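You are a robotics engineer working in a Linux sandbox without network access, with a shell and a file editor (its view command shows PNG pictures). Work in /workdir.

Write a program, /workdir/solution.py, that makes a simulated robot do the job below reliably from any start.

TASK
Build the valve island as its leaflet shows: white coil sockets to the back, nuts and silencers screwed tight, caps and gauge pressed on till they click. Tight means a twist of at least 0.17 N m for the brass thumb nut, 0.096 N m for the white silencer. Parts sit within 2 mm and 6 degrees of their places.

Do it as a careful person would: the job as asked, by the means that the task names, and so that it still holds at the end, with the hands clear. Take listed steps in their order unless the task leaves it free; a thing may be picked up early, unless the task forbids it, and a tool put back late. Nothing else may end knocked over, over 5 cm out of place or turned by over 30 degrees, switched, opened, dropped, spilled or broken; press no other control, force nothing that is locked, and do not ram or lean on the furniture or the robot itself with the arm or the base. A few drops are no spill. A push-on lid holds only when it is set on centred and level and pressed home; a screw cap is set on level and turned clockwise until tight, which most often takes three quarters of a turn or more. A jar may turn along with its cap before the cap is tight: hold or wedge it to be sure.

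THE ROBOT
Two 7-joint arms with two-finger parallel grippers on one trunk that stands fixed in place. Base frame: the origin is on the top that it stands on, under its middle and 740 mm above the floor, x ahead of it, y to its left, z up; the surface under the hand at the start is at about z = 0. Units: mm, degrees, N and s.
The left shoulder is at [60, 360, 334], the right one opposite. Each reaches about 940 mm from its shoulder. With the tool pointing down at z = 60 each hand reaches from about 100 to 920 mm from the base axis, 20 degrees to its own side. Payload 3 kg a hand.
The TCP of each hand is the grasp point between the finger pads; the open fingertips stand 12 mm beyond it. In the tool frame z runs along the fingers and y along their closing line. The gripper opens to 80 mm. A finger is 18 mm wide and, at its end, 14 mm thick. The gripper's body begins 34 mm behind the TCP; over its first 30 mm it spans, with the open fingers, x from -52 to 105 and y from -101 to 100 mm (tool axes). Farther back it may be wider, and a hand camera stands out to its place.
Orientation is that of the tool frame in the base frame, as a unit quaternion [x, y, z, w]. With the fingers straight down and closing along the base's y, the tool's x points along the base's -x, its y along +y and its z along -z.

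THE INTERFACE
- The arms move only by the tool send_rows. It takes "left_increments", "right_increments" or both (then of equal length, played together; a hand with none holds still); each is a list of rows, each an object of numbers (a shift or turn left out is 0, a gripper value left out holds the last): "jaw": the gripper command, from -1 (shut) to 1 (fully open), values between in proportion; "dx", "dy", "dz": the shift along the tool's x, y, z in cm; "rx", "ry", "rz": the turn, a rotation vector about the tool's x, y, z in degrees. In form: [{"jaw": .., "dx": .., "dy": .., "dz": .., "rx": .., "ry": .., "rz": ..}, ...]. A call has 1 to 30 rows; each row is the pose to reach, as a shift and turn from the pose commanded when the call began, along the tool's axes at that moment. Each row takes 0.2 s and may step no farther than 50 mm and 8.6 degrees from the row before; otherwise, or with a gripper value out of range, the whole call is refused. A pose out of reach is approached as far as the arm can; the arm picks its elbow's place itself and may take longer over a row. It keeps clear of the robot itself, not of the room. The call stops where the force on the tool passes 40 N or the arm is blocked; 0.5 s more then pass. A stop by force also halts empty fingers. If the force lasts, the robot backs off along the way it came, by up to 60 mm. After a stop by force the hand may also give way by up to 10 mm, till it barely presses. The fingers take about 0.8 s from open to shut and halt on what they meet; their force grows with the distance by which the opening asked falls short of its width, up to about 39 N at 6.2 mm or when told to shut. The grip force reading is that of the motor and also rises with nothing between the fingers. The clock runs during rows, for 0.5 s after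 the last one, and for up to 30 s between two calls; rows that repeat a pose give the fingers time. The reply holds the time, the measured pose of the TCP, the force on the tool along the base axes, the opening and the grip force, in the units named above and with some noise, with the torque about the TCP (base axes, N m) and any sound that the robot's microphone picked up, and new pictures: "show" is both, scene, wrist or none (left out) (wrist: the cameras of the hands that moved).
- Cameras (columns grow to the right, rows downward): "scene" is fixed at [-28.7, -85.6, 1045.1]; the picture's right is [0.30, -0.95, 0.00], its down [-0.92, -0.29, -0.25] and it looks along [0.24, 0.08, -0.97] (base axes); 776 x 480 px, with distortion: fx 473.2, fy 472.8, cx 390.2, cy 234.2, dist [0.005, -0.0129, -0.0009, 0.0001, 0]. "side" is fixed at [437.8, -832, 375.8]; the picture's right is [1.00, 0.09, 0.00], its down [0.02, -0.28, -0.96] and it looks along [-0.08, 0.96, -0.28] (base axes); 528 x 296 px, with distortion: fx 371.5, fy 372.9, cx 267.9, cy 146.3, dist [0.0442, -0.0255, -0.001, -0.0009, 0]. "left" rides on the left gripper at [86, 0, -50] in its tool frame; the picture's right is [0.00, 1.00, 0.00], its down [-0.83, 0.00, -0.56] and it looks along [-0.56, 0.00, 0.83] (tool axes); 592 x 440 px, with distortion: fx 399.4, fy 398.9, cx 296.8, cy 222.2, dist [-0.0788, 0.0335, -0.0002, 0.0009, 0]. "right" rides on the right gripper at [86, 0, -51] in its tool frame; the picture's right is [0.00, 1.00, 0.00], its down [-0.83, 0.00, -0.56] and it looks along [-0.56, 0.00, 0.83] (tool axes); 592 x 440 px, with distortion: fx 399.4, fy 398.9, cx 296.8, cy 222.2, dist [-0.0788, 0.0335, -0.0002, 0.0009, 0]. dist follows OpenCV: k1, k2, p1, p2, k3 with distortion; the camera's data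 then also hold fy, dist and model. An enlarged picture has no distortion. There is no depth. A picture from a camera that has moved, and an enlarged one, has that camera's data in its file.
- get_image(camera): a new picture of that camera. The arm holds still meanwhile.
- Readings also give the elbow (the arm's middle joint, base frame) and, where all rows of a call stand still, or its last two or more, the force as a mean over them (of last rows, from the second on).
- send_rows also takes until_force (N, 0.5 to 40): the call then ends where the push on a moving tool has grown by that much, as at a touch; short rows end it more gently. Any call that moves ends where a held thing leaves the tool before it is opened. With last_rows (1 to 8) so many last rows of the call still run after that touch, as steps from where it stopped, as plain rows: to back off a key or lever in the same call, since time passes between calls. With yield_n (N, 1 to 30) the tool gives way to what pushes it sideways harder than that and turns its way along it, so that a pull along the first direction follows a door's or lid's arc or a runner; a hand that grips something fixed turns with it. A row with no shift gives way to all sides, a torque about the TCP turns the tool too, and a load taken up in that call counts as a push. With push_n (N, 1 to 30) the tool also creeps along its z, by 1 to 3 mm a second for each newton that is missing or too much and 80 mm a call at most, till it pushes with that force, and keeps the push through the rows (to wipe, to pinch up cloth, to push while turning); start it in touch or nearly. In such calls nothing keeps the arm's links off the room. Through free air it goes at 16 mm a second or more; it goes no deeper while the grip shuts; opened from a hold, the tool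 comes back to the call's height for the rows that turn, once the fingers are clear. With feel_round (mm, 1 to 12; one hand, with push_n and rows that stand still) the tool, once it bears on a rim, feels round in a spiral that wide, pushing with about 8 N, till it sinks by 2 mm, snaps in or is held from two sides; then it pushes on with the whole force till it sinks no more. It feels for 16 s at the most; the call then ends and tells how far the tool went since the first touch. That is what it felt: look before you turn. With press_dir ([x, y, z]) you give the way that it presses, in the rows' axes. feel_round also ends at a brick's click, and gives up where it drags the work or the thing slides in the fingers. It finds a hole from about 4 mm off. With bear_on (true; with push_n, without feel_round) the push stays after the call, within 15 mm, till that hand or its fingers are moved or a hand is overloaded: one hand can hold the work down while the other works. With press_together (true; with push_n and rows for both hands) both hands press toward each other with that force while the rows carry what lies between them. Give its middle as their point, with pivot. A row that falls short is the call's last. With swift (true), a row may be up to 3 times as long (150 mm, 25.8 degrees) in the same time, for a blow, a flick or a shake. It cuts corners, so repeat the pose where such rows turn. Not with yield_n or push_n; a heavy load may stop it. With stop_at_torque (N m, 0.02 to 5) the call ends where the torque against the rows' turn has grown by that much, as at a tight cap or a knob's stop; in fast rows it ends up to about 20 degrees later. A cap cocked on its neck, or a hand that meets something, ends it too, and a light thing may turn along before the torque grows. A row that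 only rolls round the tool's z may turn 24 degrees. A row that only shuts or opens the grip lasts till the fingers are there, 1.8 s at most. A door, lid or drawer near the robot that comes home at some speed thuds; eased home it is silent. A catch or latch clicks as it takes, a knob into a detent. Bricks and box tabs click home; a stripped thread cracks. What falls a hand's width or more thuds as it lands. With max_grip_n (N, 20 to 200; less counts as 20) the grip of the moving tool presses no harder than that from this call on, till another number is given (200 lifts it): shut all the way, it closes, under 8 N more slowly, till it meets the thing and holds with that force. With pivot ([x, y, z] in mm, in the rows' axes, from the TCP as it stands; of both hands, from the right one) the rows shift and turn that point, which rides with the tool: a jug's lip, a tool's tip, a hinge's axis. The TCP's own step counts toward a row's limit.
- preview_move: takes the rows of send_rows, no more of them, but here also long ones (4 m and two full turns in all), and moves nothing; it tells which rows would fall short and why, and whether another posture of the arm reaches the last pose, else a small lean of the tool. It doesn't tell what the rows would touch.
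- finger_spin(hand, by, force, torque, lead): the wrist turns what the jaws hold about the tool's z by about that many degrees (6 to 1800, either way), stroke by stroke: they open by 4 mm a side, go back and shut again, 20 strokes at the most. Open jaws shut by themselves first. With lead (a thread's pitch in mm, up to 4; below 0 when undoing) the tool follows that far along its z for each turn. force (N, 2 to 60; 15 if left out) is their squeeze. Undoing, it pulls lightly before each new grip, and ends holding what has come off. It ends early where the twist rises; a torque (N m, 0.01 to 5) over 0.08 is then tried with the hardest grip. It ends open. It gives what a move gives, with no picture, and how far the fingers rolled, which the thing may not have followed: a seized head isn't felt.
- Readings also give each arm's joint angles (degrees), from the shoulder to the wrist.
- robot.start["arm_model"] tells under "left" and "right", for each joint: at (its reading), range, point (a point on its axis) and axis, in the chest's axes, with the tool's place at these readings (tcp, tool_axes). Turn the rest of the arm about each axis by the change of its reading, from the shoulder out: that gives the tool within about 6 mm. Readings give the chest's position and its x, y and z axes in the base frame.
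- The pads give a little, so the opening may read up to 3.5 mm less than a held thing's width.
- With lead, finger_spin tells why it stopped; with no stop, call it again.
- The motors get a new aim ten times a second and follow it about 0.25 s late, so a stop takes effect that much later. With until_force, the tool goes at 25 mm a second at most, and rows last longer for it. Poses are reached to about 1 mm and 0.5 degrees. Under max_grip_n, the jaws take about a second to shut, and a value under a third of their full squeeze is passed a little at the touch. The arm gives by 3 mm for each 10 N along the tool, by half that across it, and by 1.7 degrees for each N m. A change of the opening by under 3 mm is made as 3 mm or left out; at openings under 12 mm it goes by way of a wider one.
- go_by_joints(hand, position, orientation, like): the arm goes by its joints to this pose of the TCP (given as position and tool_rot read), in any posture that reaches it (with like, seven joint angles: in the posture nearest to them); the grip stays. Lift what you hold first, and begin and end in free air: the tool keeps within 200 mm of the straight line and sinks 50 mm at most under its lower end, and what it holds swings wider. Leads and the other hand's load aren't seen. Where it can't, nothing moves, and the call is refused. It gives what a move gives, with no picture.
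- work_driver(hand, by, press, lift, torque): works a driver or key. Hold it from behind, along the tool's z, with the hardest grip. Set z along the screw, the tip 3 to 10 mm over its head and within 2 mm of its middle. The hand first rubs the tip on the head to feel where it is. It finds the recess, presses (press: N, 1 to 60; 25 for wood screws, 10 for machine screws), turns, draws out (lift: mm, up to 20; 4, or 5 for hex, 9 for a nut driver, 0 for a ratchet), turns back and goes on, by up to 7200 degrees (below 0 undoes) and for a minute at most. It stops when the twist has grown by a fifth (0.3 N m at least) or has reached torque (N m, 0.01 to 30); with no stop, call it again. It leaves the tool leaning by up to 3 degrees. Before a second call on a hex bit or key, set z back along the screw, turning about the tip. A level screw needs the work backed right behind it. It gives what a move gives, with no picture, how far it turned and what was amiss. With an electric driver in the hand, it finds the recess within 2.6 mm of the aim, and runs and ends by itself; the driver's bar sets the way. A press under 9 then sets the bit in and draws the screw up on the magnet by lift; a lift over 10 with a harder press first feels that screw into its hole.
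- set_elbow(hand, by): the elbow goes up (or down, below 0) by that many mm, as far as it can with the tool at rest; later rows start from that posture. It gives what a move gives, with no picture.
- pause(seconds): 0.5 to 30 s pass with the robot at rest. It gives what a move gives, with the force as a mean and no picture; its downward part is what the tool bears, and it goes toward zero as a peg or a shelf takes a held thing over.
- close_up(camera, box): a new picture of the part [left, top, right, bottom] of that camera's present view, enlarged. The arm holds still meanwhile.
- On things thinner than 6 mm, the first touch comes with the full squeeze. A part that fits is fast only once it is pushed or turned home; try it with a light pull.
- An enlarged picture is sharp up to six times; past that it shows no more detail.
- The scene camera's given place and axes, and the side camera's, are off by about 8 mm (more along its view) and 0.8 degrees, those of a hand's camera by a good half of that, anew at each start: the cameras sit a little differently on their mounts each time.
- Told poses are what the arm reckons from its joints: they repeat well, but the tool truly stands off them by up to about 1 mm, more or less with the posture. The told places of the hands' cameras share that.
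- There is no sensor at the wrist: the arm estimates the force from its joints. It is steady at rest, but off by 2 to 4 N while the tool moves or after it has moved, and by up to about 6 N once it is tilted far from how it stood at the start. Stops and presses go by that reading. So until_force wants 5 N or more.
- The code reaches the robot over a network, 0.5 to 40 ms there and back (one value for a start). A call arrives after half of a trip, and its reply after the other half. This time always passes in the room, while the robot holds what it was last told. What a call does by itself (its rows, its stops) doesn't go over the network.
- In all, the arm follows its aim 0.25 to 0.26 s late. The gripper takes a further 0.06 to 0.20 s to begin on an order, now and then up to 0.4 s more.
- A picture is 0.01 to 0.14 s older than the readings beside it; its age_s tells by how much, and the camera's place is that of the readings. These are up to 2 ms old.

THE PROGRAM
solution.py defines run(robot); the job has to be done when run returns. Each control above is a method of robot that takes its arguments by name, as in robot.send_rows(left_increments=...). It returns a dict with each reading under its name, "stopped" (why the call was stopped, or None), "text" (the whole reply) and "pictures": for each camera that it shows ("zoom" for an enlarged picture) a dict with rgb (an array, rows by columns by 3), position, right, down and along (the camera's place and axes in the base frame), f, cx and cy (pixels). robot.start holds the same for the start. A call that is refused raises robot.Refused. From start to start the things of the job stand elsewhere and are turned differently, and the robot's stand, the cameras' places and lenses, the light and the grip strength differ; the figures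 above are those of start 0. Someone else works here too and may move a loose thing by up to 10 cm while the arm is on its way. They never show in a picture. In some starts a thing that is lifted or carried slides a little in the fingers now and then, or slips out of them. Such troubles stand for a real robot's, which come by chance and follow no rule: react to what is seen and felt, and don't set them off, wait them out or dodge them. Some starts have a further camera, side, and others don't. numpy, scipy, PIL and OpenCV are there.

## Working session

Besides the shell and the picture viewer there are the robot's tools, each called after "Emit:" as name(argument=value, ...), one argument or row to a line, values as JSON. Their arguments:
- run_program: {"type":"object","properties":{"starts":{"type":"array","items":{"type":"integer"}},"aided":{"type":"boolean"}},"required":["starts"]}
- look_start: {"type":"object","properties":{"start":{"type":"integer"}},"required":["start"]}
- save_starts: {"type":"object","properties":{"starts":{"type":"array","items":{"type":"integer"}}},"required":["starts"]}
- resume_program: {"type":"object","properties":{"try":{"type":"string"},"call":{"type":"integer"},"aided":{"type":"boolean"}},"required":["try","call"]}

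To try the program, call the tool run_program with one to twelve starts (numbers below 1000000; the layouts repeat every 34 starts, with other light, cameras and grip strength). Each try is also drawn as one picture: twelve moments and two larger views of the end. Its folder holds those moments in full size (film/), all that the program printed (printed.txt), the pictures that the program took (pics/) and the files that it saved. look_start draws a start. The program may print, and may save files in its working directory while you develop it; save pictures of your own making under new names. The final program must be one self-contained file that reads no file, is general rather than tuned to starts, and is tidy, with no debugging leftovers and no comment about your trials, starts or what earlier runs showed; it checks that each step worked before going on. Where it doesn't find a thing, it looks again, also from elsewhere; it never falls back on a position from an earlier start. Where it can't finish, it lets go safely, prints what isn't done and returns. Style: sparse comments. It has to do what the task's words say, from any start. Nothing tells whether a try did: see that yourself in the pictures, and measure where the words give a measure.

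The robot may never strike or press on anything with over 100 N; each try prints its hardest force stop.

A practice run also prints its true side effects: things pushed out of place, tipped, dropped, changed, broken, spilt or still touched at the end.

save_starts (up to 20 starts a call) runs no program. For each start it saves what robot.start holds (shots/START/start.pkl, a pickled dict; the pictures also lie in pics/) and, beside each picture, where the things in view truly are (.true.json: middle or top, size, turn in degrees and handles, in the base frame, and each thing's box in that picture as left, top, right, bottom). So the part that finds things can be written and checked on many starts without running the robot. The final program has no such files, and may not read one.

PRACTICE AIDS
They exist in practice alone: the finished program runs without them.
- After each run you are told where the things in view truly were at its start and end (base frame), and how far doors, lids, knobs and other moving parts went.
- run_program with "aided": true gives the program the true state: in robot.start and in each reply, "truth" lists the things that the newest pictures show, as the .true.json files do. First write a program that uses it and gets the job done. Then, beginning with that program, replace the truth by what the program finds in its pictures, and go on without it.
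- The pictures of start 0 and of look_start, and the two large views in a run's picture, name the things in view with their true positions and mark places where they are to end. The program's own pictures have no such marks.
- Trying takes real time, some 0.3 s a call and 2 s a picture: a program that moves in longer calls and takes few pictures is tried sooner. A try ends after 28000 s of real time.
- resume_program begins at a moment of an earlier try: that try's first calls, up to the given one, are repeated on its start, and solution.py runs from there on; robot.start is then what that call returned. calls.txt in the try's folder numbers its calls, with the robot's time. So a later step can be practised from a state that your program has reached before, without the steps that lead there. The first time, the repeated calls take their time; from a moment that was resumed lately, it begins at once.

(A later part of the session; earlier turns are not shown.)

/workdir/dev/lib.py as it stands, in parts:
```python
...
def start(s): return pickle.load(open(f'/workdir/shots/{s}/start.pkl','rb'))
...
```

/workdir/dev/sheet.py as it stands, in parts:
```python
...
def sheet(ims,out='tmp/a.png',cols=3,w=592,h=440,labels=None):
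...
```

```bash
cd /workdir; cat src/p0_head.py src/p1_kin.py; cat dev/base0.py dev/lib.py dev/build.py dev/sheet.py
```

```text
"""Builds the valve island: seals, valves, bar, nuts, coils, caps, silencers, gauge."""
import cv2
import numpy as np
from scipy.optimize import least_squares
from scipy.spatial import cKDTree
from scipy.spatial.transform import Rotation

cv2.setNumThreads(1)
HANDS = ("left", "right")
UP = np.array([0.0, 0.0, 1.0])


class Trouble(Exception):
    """A step did not work; the caller may try another way."""


# ---------------------------------------------------------------- poses

def pose(xyz=(0, 0, 0), rot=None):
    T = np.eye(4)
    T[:3, 3] = xyz
    if rot is not None:
        T[:3, :3] = rot
    return T


def shift(x=0.0, y=0.0, z=0.0):
    return pose((x, y, z))


def turn(axis, degrees):
    return pose(rot=Rotation.from_euler(axis, degrees, degrees=True).as_matrix())


def twist(v):
    """Pose from a shift (mm) and a rotation vector (degrees)."""
    return pose(v[:3], Rotation.from_rotvec(np.radians(v[3:6])).as_matrix())


def untwist(T):
    return np.r_[T[:3, 3], np.degrees(Rotation.from_matrix(T[:3, :3]).as_rotvec())]


def inv(T):
    return pose(-T[:3, :3].T @ T[:3, 3], T[:3, :3].T)


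def apply(T, points):
    return np.asarray(points, float) @ T[:3, :3].T + T[:3, 3]


def unit(v):
    return v / np.maximum(np.linalg.norm(v, axis=-1, keepdims=True), 1e-9)


def wrap(degrees, period=360.0):
    return (degrees + period / 2) % period - period / 2


def yaw_of(T):
    return np.degrees(np.arctan2(T[1, 0], T[0, 0]))


def tilt_of(T):
    return np.degrees(np.arccos(np.clip(T[2, 2], -1, 1)))


def other(hand):
    return "left" if hand == "right" else "right"


DOWN = turn("y", 180)


# ---------------------------------------------------------------- arm model

def axis_rotations(axis, degrees):
    a = np.radians(degrees)[..., None, None]
    K = np.cross(np.eye(3), axis)
    return np.eye(3) + np.sin(a) * K + (1 - np.cos(a)) * (K @ K)


def angle_about(axis, u, v):
    """The turn about axis that takes u towards v."""
    along = (u @ axis) * (v @ axis)
    return np.degrees(np.arctan2(np.cross(u, v) @ axis, (u * v).sum(-1) - along))


def two_turns(a, b, u, v, branch):
    """Turns about a and b (at right angles) with Ra Rb u = v."""
    ca, cb = v @ a, u @ b
    rest = (u * u).sum(-1) - ca ** 2 - cb ** 2
    side = branch * np.sqrt(np.maximum(rest, 0))
    mid = ca[:, None] * a + cb[:, None] * b + side[:, None] * np.cross(a, b)
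    return angle_about(a, mid, v), angle_about(b, u, mid), rest > 0


def ball_row(a, b, radius, count):
    return [[*p, radius] for p in np.linspace(a, b, count)]


# Balls round the hand, in tool axes: body, camera, bracket, fingers.
HAND_BALLS = np.array(ball_row((0, -72, -68), (0, 72, -68), 36, 7) + [[92, 0, -56, 22], [58, 0, -82, 14]]
                      + ball_row((0, -30, -12), (0, 30, -12), 22, 3), float)
# The camera mast with its bracket, in the base frame.
MAST_BALLS = np.array([[0, 0, 20, 52], [0, 0, 75, 40]] + ball_row((-95, 0, 118), (38, 0, 118), 32, 5)
                      + ball_row((0, 0, 160), (0, 0, 900), 26, 22) + [[-60, 0, 900, 130]], float)


class Arm:
    """Kinematics of one arm, and balls that enclose its links."""

    def __init__(self, model, chest):
        self.limits = np.array(model["range"], float)
        self.axes = unit(np.array(model["axis"], float) @ chest[:3, :3].T)
        self.points = apply(chest, model["point"])
        self.tool = chest @ pose(model["tcp"], Rotation.from_matrix(np.array(model["tool_axes"]).T).as_matrix())
        # Restate the model with every joint at zero.
        links = self.links(-np.array(model["at"], float)[None])[0]
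        self.axes = np.array([T[:3, :3] @ a for T, a in zip(links, self.axes)])
        self.points = np.array([apply(T, p) for T, p in zip(links, self.points)])
        self.tool = links[6] @ self.tool
        p, a = self.points, self.axes
        self.shoulder, self.wrist = p[1], p[5]
        fore = p[5] - unit(a[4]) * ((p[5] - p[3]) @ a[4])
        along = unit(p[5] - fore)
        on_tool = lambda *xyz: apply(self.tool, xyz)
        balls = [
            ball_row(p[1] - 190 * UP, p[1], 62, 4) + ball_row(p[1] - 65 * a[1], p[1] + 65 * a[1], 62, 2),
            ball_row(p[1] + 60 * UP, p[2] - 60 * UP, 60, 4),
            ball_row(p[3] - 50 * a[3], p[3] + 50 * a[3], 60, 3) + [[*p[2], 55]],
            ball_row(fore + 40 * along, fore + 170 * along, 58, 3),
            ball_row(fore + 220 * along - 40 * a[5], p[5] - 75 * a[5], 42, 4) + [[*p[5], 52]],
            ball_row(on_tool(0, 0, -245), on_tool(0, 0, -195), 48, 2),
            ball_row(on_tool(0, 0, -165), on_tool(0, 0, -125), 46, 2) + [[*on_tool(0, -66, -128), 30],
                                                                        [*on_tool(0, 66, -128), 30]]
            + [[*on_tool(*b[:3]), b[3]] for b in HAND_BALLS]]
        self.link_of = np.array([i for i, row in enumerate(balls) for _ in row])
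        balls = np.array([b for row in balls for b in row])
        self.centres, self.radii = balls[:, :3], balls[:, 3]
        foot = p[1] * (1, 1, 0)
        self.foot = np.array(ball_row(foot + (0, 0, 20), foot + (0, 0, 100), 72, 3)
                             + ball_row(foot + (-50, 0, 40), foot + (-95, 0, 30), 85, 2))

    def links(self, q):
        out, T = np.empty((len(q), 7, 4, 4)), np.eye(4)
        for i in range(7):
            step = np.tile(np.eye(4), (len(q), 1, 1))
            step[:, :3, :3] = axis_rotations(self.axes[i], q[:, i])
            step[:, :3, 3] = self.points[i] - step[:, :3, :3] @ self.points[i]
            out[:, i] = T = T @ step
        return out

    def tools(self, q):
        return self.links(np.atleast_2d(q))[:, 6] @ self.tool

    def balls(self, q):
        T = self.links(np.atleast_2d(q))[:, self.link_of]
        return np.einsum("nbij,bj->nbi", T[..., :3, :3], self.centres) + T[..., :3, 3]

    def postures(self, T, step=4.0, margin=3.0):
        """All joint solutions for a tool pose, one family member per step of the last joint."""
        a, p = self.axes, self.points
        q7 = np.arange(self.limits[6, 0] + margin, self.limits[6, 1] - margin, step)
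        R7 = axis_rotations(a[6], q7)
        whole = T @ inv(self.tool)
        seen = np.einsum("nij,j->ni", R7, apply(inv(whole), self.shoulder) - p[6]) + p[6] - self.wrist
        upper, lower = self.shoulder - p[3], self.wrist - p[3]
        lu, ll = np.linalg.norm(upper), np.linalg.norm(lower)
        cos = (lu ** 2 + ll ** 2 - (seen ** 2).sum(1)) / (2 * lu * ll)
        q4 = (angle_about(a[3], lower, upper) - np.degrees(np.arccos(np.clip(cos, -1, 1)))) % 360
        R4 = axis_rotations(a[3], q4)
        wanted = np.einsum("nji,j->ni", R4, upper) - lower
        found = []
        for wrist_branch in (1, -1):
            q5, q6, ok = two_turns(a[4], a[5], seen, wanted, wrist_branch)
            rest = R4 @ axis_rotations(a[4], q5) @ axis_rotations(a[5], q6) @ R7
            R123 = whole[:3, :3] @ rest.transpose(0, 2, 1)
            for shoulder_branch in (1, -1):
                q1, q2, _ = two_turns(a[0], a[1], np.tile(a[2], (len(q7), 1)), R123 @ a[2], shoulder_branch)
                R3 = (axis_rotations(a[0], q1) @ axis_rotations(a[1], q2)).transpose(0, 2, 1) @ R123
                q3 = angle_about(a[2], a[1], R3 @ a[1])
                found.append(np.c_[q1, q2, q3, q4, q5, q6, q7][ok & (abs(cos) < 1)])
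        q = np.vstack(found)
        return q[self.slack(q) > margin]

    def slack(self, q):
        return np.minimum(q - self.limits[:, 0], self.limits[:, 1] - q).min(-1)

    def own_gap(self, q, balls=None):
        """Least distance of the moving links to the arm's own foot and first links, and to the mast."""
        balls = self.balls(q) if balls is None else balls
        far, near = self.link_of >= 4, self.link_of <= 1
        gap = ball_gap(balls[:, far], self.radii[far], balls[:, near], self.radii[near])
        gap = np.minimum(gap, ball_gap(balls[:, far], self.radii[far], self.foot[:, :3], self.foot[:, 3]))
        hand, fore = np.arange(len(far)) >= len(far) - len(HAND_BALLS), (self.link_of == 3) | (self.link_of == 4)
        gap = np.minimum(gap, ball_gap(balls[:, hand], self.radii[hand], balls[:, fore], self.radii[fore]) + 10)
        out = self.link_of >= 2
        return np.minimum(gap, ball_gap(balls[:, out], self.radii[out], MAST_BALLS[:, :3], MAST_BALLS[:, 3]))


def ball_gap(a, ra, b, rb):
    square = (a * a).sum(-1)[..., :, None] + (b * b).sum(-1)[..., None, :] - 2 * a @ np.swapaxes(b, -1, -2)
    return (np.sqrt(np.maximum(square, 0)) - ra[:, None] - rb).min((-1, -2))
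import numpy as np, cv2, pickle, time
from scipy.spatial.transform import Rotation as Rot
np.set_printoptions(precision=2,suppress=True,linewidth=200)
def Rz(a): return Rot.from_euler('z',a,degrees=True).as_matrix()
def Ry(a): return Rot.from_euler('y',a,degrees=True).as_matrix()
def Rx(a): return Rot.from_euler('x',a,degrees=True).as_matrix()
DOWN=np.diag([-1.,1,-1])
def down(yaw,pitch=0): return Rz(yaw)@DOWN@Ry(pitch)
class B:
    def __init__(s,robot):
        s.r=robot; s.last=dict(robot.start); s.log=[]
        s.cmd={h:s.pose(h) for h in('left','right')}
    def pose(s,h): return np.array(s.last[h+'_position'],float),Rot.from_quat(s.last[h+'_tool_rot']).as_matrix()
    def upd(s,r):
        s.last.update({k:v for k,v in r.items() if k!='pictures'}); return r
    def rows(s,h,p,R,step=40,rstep=8,jaw=None,base=None):
        p0,R0=base or s.cmd[h]
        d=R0.T@(np.array(p,float)-p0); w=Rot.from_matrix(R0.T@R).as_rotvec(degrees=True)
        n=int(max(1,np.ceil(np.linalg.norm(d)/step),np.ceil(np.linalg.norm(w)/rstep)))
        out=[]
        for i in range(1,n+1):
            f=i/n
            o=dict(dx=d[0]*f/10,dy=d[1]*f/10,dz=d[2]*f/10,rx=w[0]*f,ry=w[1]*f,rz=w[2]*f)
            if jaw is not None:o['jaw']=jaw
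            out.append({k:float(v) for k,v in o.items()})
        return out
    def move(s,h,p,R=None,step=40,rstep=8,jaw=None,hold=0,verbose=True,**kw):
        if R is None:R=s.cmd[h][1]
        p=np.array(p,float)
        rows=s.rows(h,p,R,step,rstep,jaw)
        if len(rows)+hold>30:
            p0,R0=s.cmd[h]
            s.move(h,(p+p0)/2,R0@Rot.from_rotvec(Rot.from_matrix(R0.T@R).as_rotvec()/2).as_matrix(),step,rstep,jaw,0,False,**kw)
            return s.move(h,p,R,step,rstep,jaw,hold,verbose,**kw)
        rows+= [rows[-1]]*hold
        r=s.upd(s.r.send_rows(**{h+'_increments':rows},**kw))
        s.cmd[h]=(p,R) if not r['stopped'] else s.pose(h)
        if verbose:
            q,Q=s.pose(h)
            print(h,'t',r['time_s'],'to',p,'err',q-p,Rot.from_matrix(Q@R.T).as_rotvec(degrees=True),'F',r[h+'_wrist_force'],'op',r[h+'_opening'],r[h+'_gripper_force'],'q',r[h+'_joint angles'],r['stopped'] or '')
        return r
    def jaw(s,h,mm,n=1,**kw):
        r=s.upd(s.r.send_rows(**{h+'_increments':[dict(jaw=mm/40-1)]*n},**kw))
        print(h,'jaw',mm,'->',r[h+'_opening'],r[h+'_gripper_force'],r[h+'_wrist_force'],r['stopped'] or ''); return r
    def pic(s,cam,box=None,tag=''):
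        r=s.r.get_image(camera=cam) if box is None else s.r.close_up(camera=cam,box=[int(v) for v in box])
        s.upd(r)
        p=r['pictures'][cam if box is None else 'zoom']
        p=dict(p);p['tag']=tag;p['cam']=cam;p['box']=box;p['read']={k:v for k,v in s.last.items() if k not in('pictures','arm_model')}
        s.log.append(p); return p
    def look_pose(s,target,yaw,dist,elev):
        # camera looks at target from dist, its axis elev degrees off the vertical
        R=down(yaw,34.1-elev)
        ax=R@np.array([-.56,0,.828]); c=np.array(target,float)-dist*ax
        return c-R@np.array([86,0,-50.]),R
    def save(s,name='log.pkl'): pickle.dump(s.log,open(name,'wb'))
import sys,pickle,json,time,glob
sys.path.insert(0,'/workdir/dev')
for _f in sorted(glob.glob('/workdir/src/p*.py')): exec(compile(open(_f).read(),_f,'exec'))
from sheet import sheet
np.set_printoptions(precision=2,suppress=True,linewidth=200)
def start(s): return pickle.load(open(f'/workdir/shots/{s}/start.pkl','rb'))
def things(s):
    seen={}
    for f in glob.glob(f'/workdir/shots/{s}/pics/*.true.json'):
        for t in json.load(open(f))['things']: seen[(t['name'],tuple(t['centre']))]=t
    return list(seen.values())
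def arms(s=0):
    d=start(s);c=pose(d['chest position'],np.array(d['chest axes']).T)
    return {h:Arm(d['arm_model'][h],c) for h in HANDS}
import glob,sys
def text(extra=()):
    return ''.join(open(f).read() for f in sorted(glob.glob('/workdir/src/p*.py'))+list(extra))
if __name__=='__main__':
    open('/workdir/solution.py','w').write(text(sys.argv[1:]))
import pickle,sys,cv2,numpy as np
def sheet(ims,out='tmp/a.png',cols=3,w=592,h=440,labels=None):
    L=[]
    for i,im in enumerate(ims):
        s=min(w/im.shape[1],h/im.shape[0]);im=cv2.resize(im,None,fx=s,fy=s,interpolation=cv2.INTER_CUBIC if s>1 else cv2.INTER_AREA)
        c=np.zeros((h,w,3),np.uint8);c[:im.shape[0],:im.shape[1]]=im[:h,:w]
        if labels: cv2.putText(c,str(labels[i]),(5,16),0,.55,(255,0,255),2)
        L.append(c)
    while len(L)%cols:L.append(L[0]*0)
    cv2.imwrite(out,np.vstack([np.hstack(L[i:i+cols]) for i in range(0,len(L),cols)])[:,:,::-1])
if __name__=='__main__':
    L=pickle.load(open(sys.argv[1]+'/log.pkl','rb'));idx=eval(sys.argv[2]) if len(sys.argv)>2 else range(len(L))
    kw=eval('dict(%s)'%(sys.argv[3] if len(sys.argv)>3 else ''))
    sheet([L[i]['rgb'] for i in idx],labels=[f"{i} {L[i]['tag']}" for i in idx],**kw)
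```

View /workdir/start0/pics/000_scene.png

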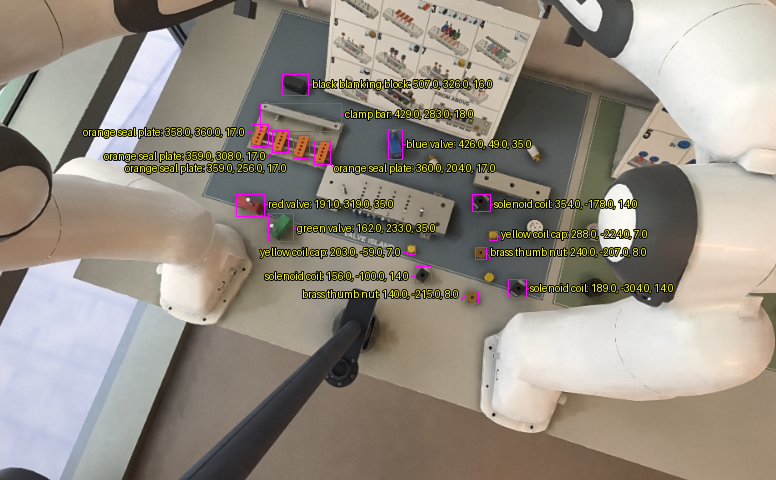

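```bash
cd /workdir; python3 dev/sheet.py runs/005_start22 "range(4)" "cols=2,out='tmp/a.png',w=888,h=660"; python3 dev/sheet.py runs/005_start10 "range(9)" "cols=3,out='tmp/b.png'"; cat dev/ba2.py; cat dev/col.py; cat dev/ortho.py
```

```text
import sys;sys.path.insert(0,'dev')
from ba0 import *
from ortho import proj as pj
A=pickle.load(open('tmp/A.pkl','rb'))
Z=L[1::2]
def grid(v): 
    x,y,z,a,pu,pv=v
    G=np.array([[j*pv,i*pu,0] for i in(-1.5,-.5,.5,1.5) for j in(-1,0,1)])
    return G@Rot.from_euler('z',a,degrees=True).as_matrix().T+[x,y,z]
A[1]=(A[1][0],A[1][1]+1)
def res(v):
    G=grid([*v[:4],34,9]);return np.concatenate([(proj(p,G[i],v[4:])-D).ravel() for p,(D,i) in zip(Z,A)])
r=least_squares(res,[293,29,28,0]+[0]*6,loss='soft_l1');print(r.x,np.sqrt((r.fun**2).mean()))
M=r.x[:3];RM=Rot.from_euler('z',r.x[3]-90,degrees=True).as_matrix();d=r.x[4:]
def P(p,X): return proj(p,np.atleast_2d(X)@RM.T+M,d)
if __name__=='__main__':
  res_=.2
  us=np.arange(-160,170,res_);vs=np.arange(62,-62,-res_)
  X=np.stack([*np.meshgrid(us,vs),np.zeros((len(vs),len(us)))],-1).reshape(-1,3)
  out=[]
  for k in(0,1,10):
    uv=P(L[k],X).reshape(len(vs),len(us),2).astype(np.float32)
    o=cv2.remap(L[k]['rgb'],uv[...,0],uv[...,1],cv2.INTER_CUBIC)[:,:,::-1].copy()
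    for u in range(-160,170,10):
        x=int((u+160)/res_);cv2.line(o,(x,0),(x,14),(0,255,255));cv2.putText(o,str(u),(x-10,28),0,.4,(0,255,255))
    for v in range(-60,61,10):
        y=int((62-v)/res_);cv2.line(o,(0,y),(14,y),(0,255,255));cv2.putText(o,str(v),(16,y+4),0,.4,(0,255,255))
    out.append(o)
  cv2.imwrite('tmp/a.png',np.vstack(out[:2]))
from lib import *
from ortho import proj
import collections
S=collections.defaultdict(list)
for s in range(34):
  d=start(s)
  for cam in('scene','side','left','right'):
    p=d['pictures'][cam];im=p['rgb'].astype(float)
    T=json.load(open(f'/workdir/shots/{s}/pics/000_{cam}.true.json'))['things']
    rack=[t for t in things(s) if t['name']=='clamp bar'][0]['centre']
    X=np.array([[x,y,0] for x in range(220,480,6) for y in range(int(rack[1])-500,int(rack[1])+50,6)],float)
    uv=proj(p,X).round().astype(int);k=(uv>=0).all(1)&(uv[:,0]<im.shape[1])&(uv[:,1]<im.shape[0])
    if k.sum()<300 or cam=='side': continue
    c=im[uv[k,1],uv[k,0]];l=c.mean(1);c=c[(l<np.percentile(l,45))&(l>np.percentile(l,10))];mat=np.median(c,0)
    S['mat'].append((s,cam,mat,mat))
    for t in T:
        b=t['box'];u,v=(b[0]+b[2])/2,(b[1]+b[3])/2;w,h=(b[2]-b[0])*.25,(b[3]-b[1])*.25
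        pt=im[int(v-h):int(v+h)+1,int(u-w):int(u+w)+1].reshape(-1,3)
        if t['name'].split()[0] not in('black','solenoid','clamp'): 
            sat=pt.max(1)-pt.min(1);pt=pt[sat>=np.percentile(sat,50)]
        S[t['name']].append((s,cam,np.median(pt,0),mat))
for n,l in S.items():
    C=np.array([x[2] for x in l]);M=np.array([x[3] for x in l])
    f=lambda C:np.c_[np.log((C[:,0]+8)/(C[:,1]+8)),np.log((C[:,2]+8)/(C[:,1]+8)),np.log(C.mean(1)+8)]
    print(n,len(l),'raw',np.percentile(f(C),[10,50,90],axis=0).T.ravel(),'rel',np.percentile(f(C)-f(M),[10,50,90],axis=0).T.ravel(),np.median(C,0))
print(np.array([x[2] for x in S['mat'] if x[1]=='scene']).astype(int).tolist())
import sys;sys.path.insert(0,'dev')
import pickle,numpy as np,cv2,json,glob
from scipy.spatial.transform import Rotation as Rot
def proj(p,X):
    C=np.array(p['position']);R=np.array([p['right'],p['down'],p['along']])
    Y=(X-C)@R.T
    x=Y[...,:2]/Y[...,2:]
    if 'dist' in p:
        k1,k2,p1,p2,k3=p['dist'];r2=(x**2).sum(-1);a,b=x[...,0],x[...,1]
        g=1+k1*r2+k2*r2**2
        x=np.stack([a*g+2*p1*a*b+p2*(r2+2*a*a),b*g+p1*(r2+2*b*b)+2*p2*a*b],-1)
    return x*np.array([p['f'],p.get('fy',p['f'])])+[p['cx'],p['cy']]
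def ortho(p,z=15,res=3,xr=(750,-150),yr=(950,-650)):
    xs=np.arange(xr[0],xr[1],-res);ys=np.arange(yr[0],yr[1],-res)
    X=np.stack([*np.meshgrid(xs,ys,indexing='ij'),np.full((len(xs),len(ys)),z)],-1).astype(float)
    uv=proj(p,X).astype(np.float32)
    return cv2.remap(p['rgb'],uv[...,0],uv[...,1],cv2.INTER_LINEAR)[:,:,::-1].copy()
if __name__=='__main__':
  ims=[]
  for s in range(34):
    d=pickle.load(open(f'shots/{s}/start.pkl','rb'))
    o=ortho(d['pictures']['scene'],res=4)
    px=lambda x,y:(int((950-y)/4),int((750-x)/4))
    for y,c in((360,(0,0,255)),(-360,(255,0,0))):
        for r in(270,780): cv2.circle(o,px(60,y),r//4,c,1)
    for t in json.load(open(f'shots/{s}/pics/000_scene.true.json'))['things']:
        cv2.circle(o,px(*t['centre'][:2]),1,(0,255,255),-1)
    cv2.putText(o,str(s),(5,20),0,.7,(0,255,0),2);ims.append(o)
  ims+=[ims[0]*0]*2
  for k in range(2):
    S=ims[k*20:k*20+20]
    cv2.imwrite(f'tmp/o{k}.png',np.vstack([np.hstack(S[i:i+4]) for i in range(0,len(S),4)]))
```

View /workdir/tmp/a.png

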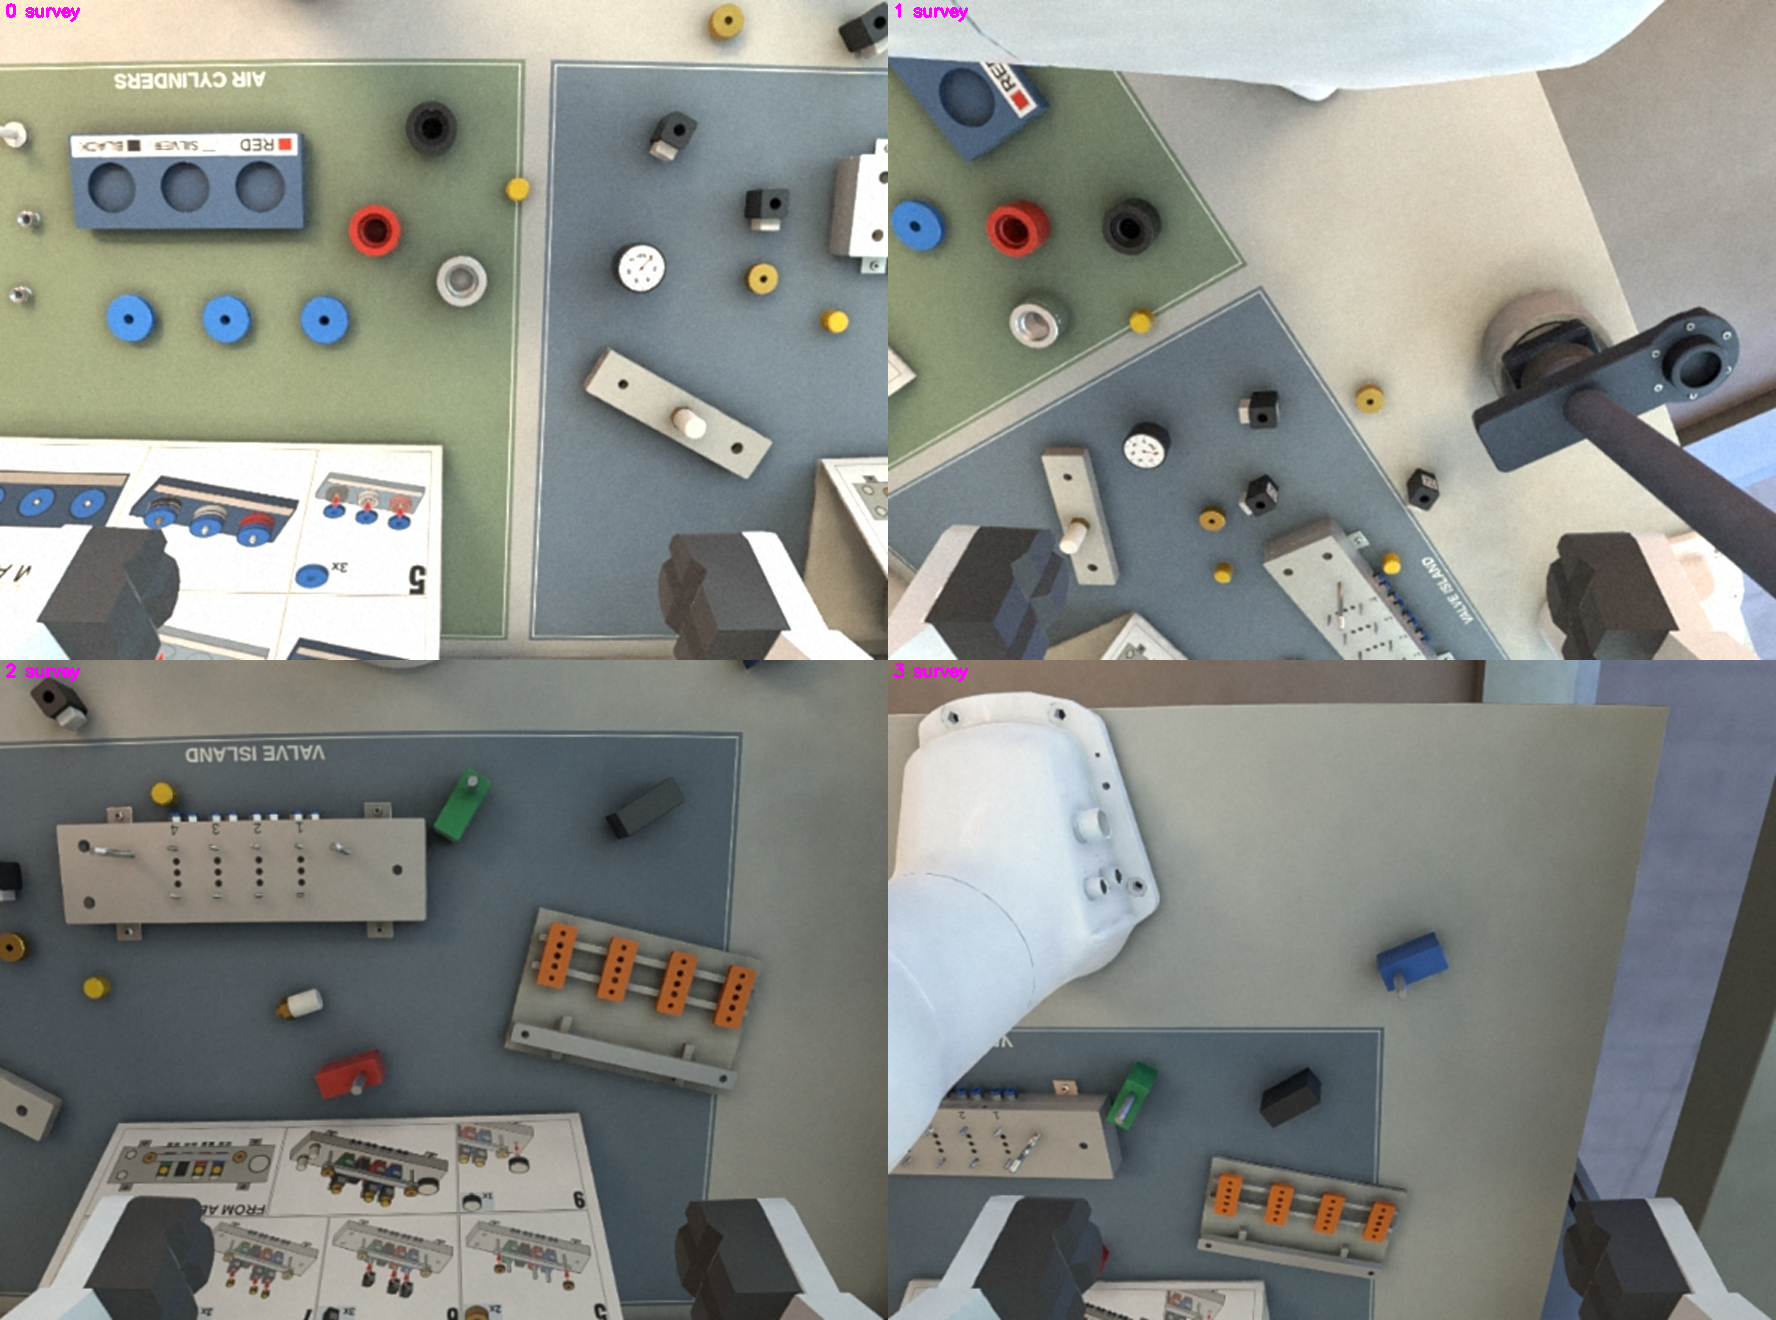

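View /workdir/tmp/b.png

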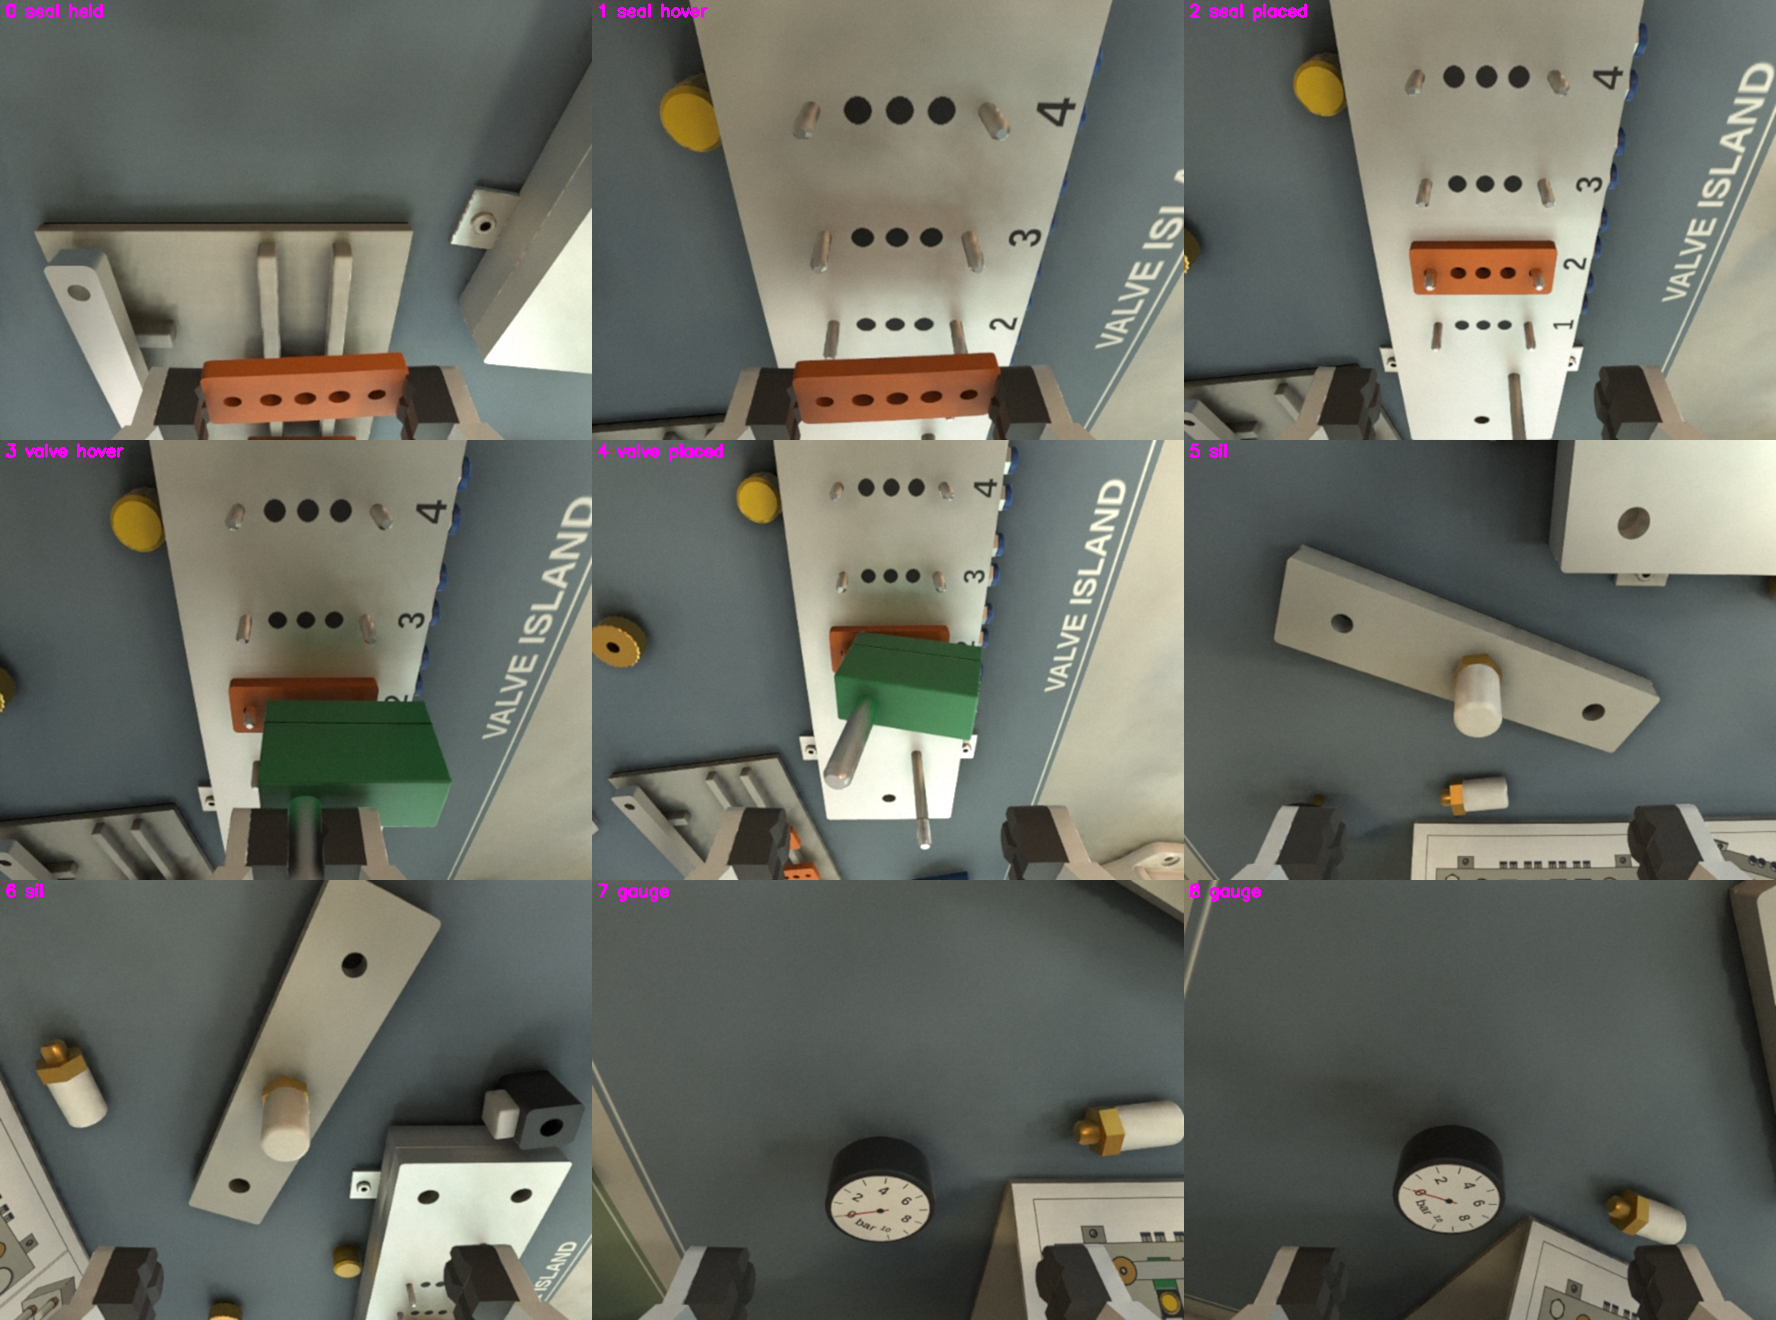

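```bash
cd /workdir; sed -i "s/        b=t\['box'\];/        if 'box' not in t: continue\n        b=t['box'];/" dev/col.py; cd dev; python3 col.py 2>&1 | tail -20; python3 - <<'E'
import pickle
L=pickle.load(open('/workdir/runs/005_start10/log.pkl','rb'))
print({k:(v if k not in('rgb','read') else '') for k,v in L[0].items()})
print(L[0]['read'].keys())
L=pickle.load(open('/workdir/runs/004_start10/log.pkl','rb'))
print({k:(v if k not in('rgb','read') else '') for k,v in L[1].items()}, L[1]['rgb'].shape)
E
```

```text
    return _quantile_unchecked(
        a, q, axis, out, overwrite_input, method, keepdims, weights)
    return _ureduce(a,
                    func=_quantile_ureduce_func,
    ...<5 lines>...
                    overwrite_input=overwrite_input,
                    method=method)
    r = func(a, **kwargs)
    result = _quantile(arr,
                       quantiles=q,
    ...<2 lines>...
                       out=out,
                       weights=wgt)
    slices_having_nans = np.isnan(arr[-1, ...])
                                  ~~~^^^^^^^^^
IndexError: index -1 is out of bounds for axis 0 with size 0
{'position': array([410.5,  89.3, 108.1]), 'right': array([-0.9843, -0.1764, -0.0037]), 'down': array([-0.148 ,  0.8135,  0.5624]), 'along': array([-0.0961,  0.5541, -0.8268]), 'f': 399.4, 'cx': 296.8, 'cy': 222.2, 'fy': 398.9, 'dist': array([-0.0788,  0.0335, -0.0002,  0.0009,  0.    ]), 'model': 'radial', 'age_s': 0.026, 'rgb': '', 'tag': 'seal held', 'cam': 'right', 'box': None, 'read': ''}
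dict_keys(['stopped', 'text', 'time_s', 'left_position', 'left_tool_rot', 'left_wrist_force', 'left_wrist_torque', 'left_opening', 'left_gripper_force', 'left_joint angles', 'left_elbow', 'right_position', 'right_tool_rot', 'right_wrist_force', 'right_wrist_torque', 'right_opening', 'right_gripper_force', 'right_joint angles', 'right_elbow', 'chest position', 'chest axes', 'truth', "left joints allow a turn about the tool's z of", "right joints allow a turn about the tool's z of", 'left_mean force', 'right_mean force', 'taken'])
{'position': array([264.5,  20.6, 324.6]), 'right': array([-0.0012,  1.    , -0.0019]), 'down': array([0.9957, 0.0014, 0.0925]), 'along': array([ 0.0925, -0.0017, -0.9957]), 'f': 786.2, 'cx': 297.9, 'cy': 226.3, 'age_s': 0.042, 'rgb': '', 'tag': '', 'cam': 'right', 'box': (148, 110, 444, 330), 'read': ''} (444, 592, 3)
```

```bash
cd /workdir/dev; python3 - <<'E'
from lib import *
ims=[start(s)['pictures']['right']['rgb'] for s in range(0,34,2)]+[start(s)['pictures']['left']['rgb'] for s in range(1,34,5)]
sheet(ims,'/workdir/tmp/a.png',cols=6,w=296,h=220)
E
```

```text
(no output)
```

```bash
cd /workdir/dev; sed -i "s/        if t\['name'\].split()\[0\] not in/        if len(pt)<2: continue\n        if t['name'].split()[0] not in/" col.py; python3 col.py 2>&1 | tail -20
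```

```text
mat 65 raw [-0.14 -0.09 -0.04 -0.04  0.01  0.05  4.34  4.52  4.63] rel [0. 0. 0. 0. 0. 0. 0. 0. 0.] [78. 86. 86.]
orange seal plate 173 raw [ 0.52  0.56  0.62 -0.83 -0.7  -0.6   4.64  4.79  4.91] rel [ 0.61  0.65  0.69 -0.84 -0.72 -0.6   0.18  0.3   0.39] [184. 103.  47.]
blue valve 38 raw [-0.49 -0.42 -0.33  0.35  0.43  0.49  4.37  4.54  4.71] rel [-0.42 -0.33 -0.21  0.35  0.42  0.46 -0.05  0.1   0.19] [ 50.25  79.5  127.25]
red valve 36 raw [ 0.74  0.91  1.03 -0.18 -0.12 -0.04  4.24  4.43  4.63] rel [ 0.83  1.01  1.09 -0.18 -0.14 -0.07 -0.17 -0.03  0.11] [135.75  47.5   39.25]
green valve 38 raw [-0.81 -0.71 -0.52 -0.5  -0.42 -0.29  4.22  4.42  4.55] rel [-0.72 -0.63 -0.42 -0.49 -0.43 -0.3  -0.18 -0.06  0.02] [ 49.25 106.5   69.25]
black blanking block 41 raw [-0.08 -0.03  0.02 -0.08 -0.02  0.04  3.78  4.04  4.28] rel [ 0.01  0.07  0.09 -0.06 -0.03  0.01 -0.6  -0.42 -0.22] [50. 51. 49.]
clamp bar 57 raw [-0.05 -0.01  0.04 -0.13 -0.08 -0.02  4.66  4.9   5.11] rel [ 0.06  0.09  0.12 -0.12 -0.08 -0.04  0.24  0.37  0.61] [128.5 129.  120. ]
solenoid coil 102 raw [-0.02  0.02  0.06 -0.09 -0.05  0.    3.64  3.79  3.96] rel [ 0.08  0.1   0.12 -0.08 -0.05 -0.03 -0.73 -0.66 -0.56] [37.5 36.5 34.5]
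brass thumb nut 71 raw [ 0.23  0.26  0.32 -0.79 -0.72 -0.66  4.32  4.47  4.66] rel [ 0.32  0.36  0.4  -0.79 -0.72 -0.67 -0.07  0.03  0.15] [115.  86.  39.]
yellow coil cap 69 raw [ 0.16  0.2   0.24 -1.48 -1.34 -1.15  4.61  4.8   4.95] rel [ 0.27  0.28  0.31 -1.45 -1.34 -1.13  0.22  0.34  0.46] [169. 137.  32.]
[[79, 83, 84], [80, 87, 86], [80, 91, 95], [89, 96, 97], [81, 86, 86], [67, 77, 81], [67, 75, 72], [72, 81, 80], [66, 74, 79], [66, 73, 75], [86, 95, 91], [77, 86, 86], [68, 71, 70], [73, 85, 84], [62, 69, 69], [81, 81, 79], [81, 88, 87], [81, 90, 90], [90, 95, 95], [88, 93, 92], [73, 82, 78], [78, 86, 90], [77, 86, 89], [60, 64, 62], [71, 83, 87], [56, 66, 67], [67, 73, 74], [73, 79, 76], [65, 70, 71], [80, 88, 86], [61, 70, 75], [60, 63, 61], [74, 80, 83], [62, 70, 70]]
```

View /workdir/tmp/a.png

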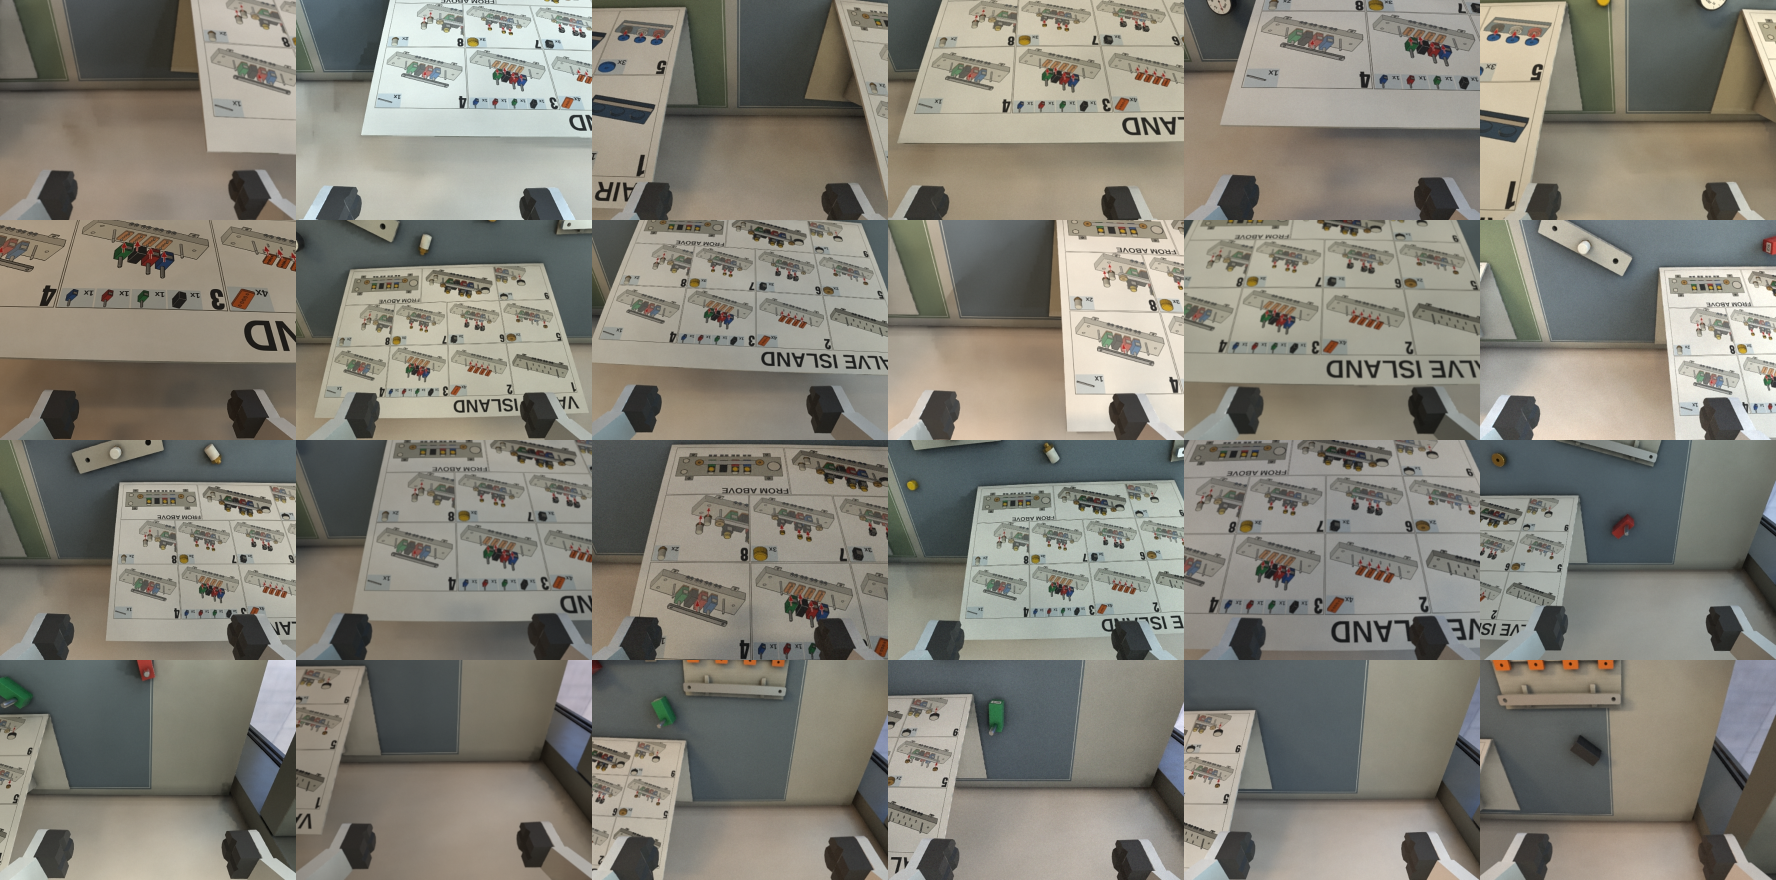

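```bash
cd /workdir
python3 - <<'E'
import cv2,glob,sys
sys.path.insert(0,'dev')
from sheet import sheet
import pickle
ims=[cv2.imread(f'runs/003_start10/pics/00{i}_zoom.png')[:,:,::-1] for i in(1,2,3,4)]
sheet(ims,'tmp/a.png',cols=2,w=900,h=640)
L=pickle.load(open('runs/005_start10/log.pkl','rb'))
c=lambda i,x,y,w,h:L[i]['rgb'][y:y+h,x:x+w]
M=pickle.load(open('runs/005_start44/log.pkl','rb'))
print([(m['tag'],m['rgb'].shape) for m in M])
sheet([c(3,200,220,290,220),c(4,200,170,240,190),c(6,460,170,132,110),c(6,10,140,140,120),c(7,460,190,132,100),c(4,0,160,90,80)]+[m['rgb'] for m in M],'tmp/b.png',cols=4,w=460,h=350)
E
```

```text
[('hand0', (296, 528, 3)), ('hand0z', (296, 528, 3)), ('hand90', (296, 528, 3)), ('hand90z', (296, 528, 3)), ('pillar', (296, 528, 3)), ('leaflet', (296, 528, 3)), ('holder', (296, 528, 3)), ('gauge', (296, 528, 3)), ('solenoid coil side', (296, 528, 3)), ('solenoid coil', (444, 592, 3)), ('solenoid coil under', (296, 528, 3)), ('brass thumb nut side', (296, 528, 3)), ('brass thumb nut', (444, 592, 3)), ('brass thumb nut under', (296, 528, 3)), ('yellow coil cap side', (296, 528, 3)), ('yellow coil cap', (444, 592, 3)), ('yellow coil cap under', (296, 528, 3)), ('green valve side', (296, 528, 3)), ('green valve', (444, 592, 3)), ('green valve under', (296, 528, 3))]
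```

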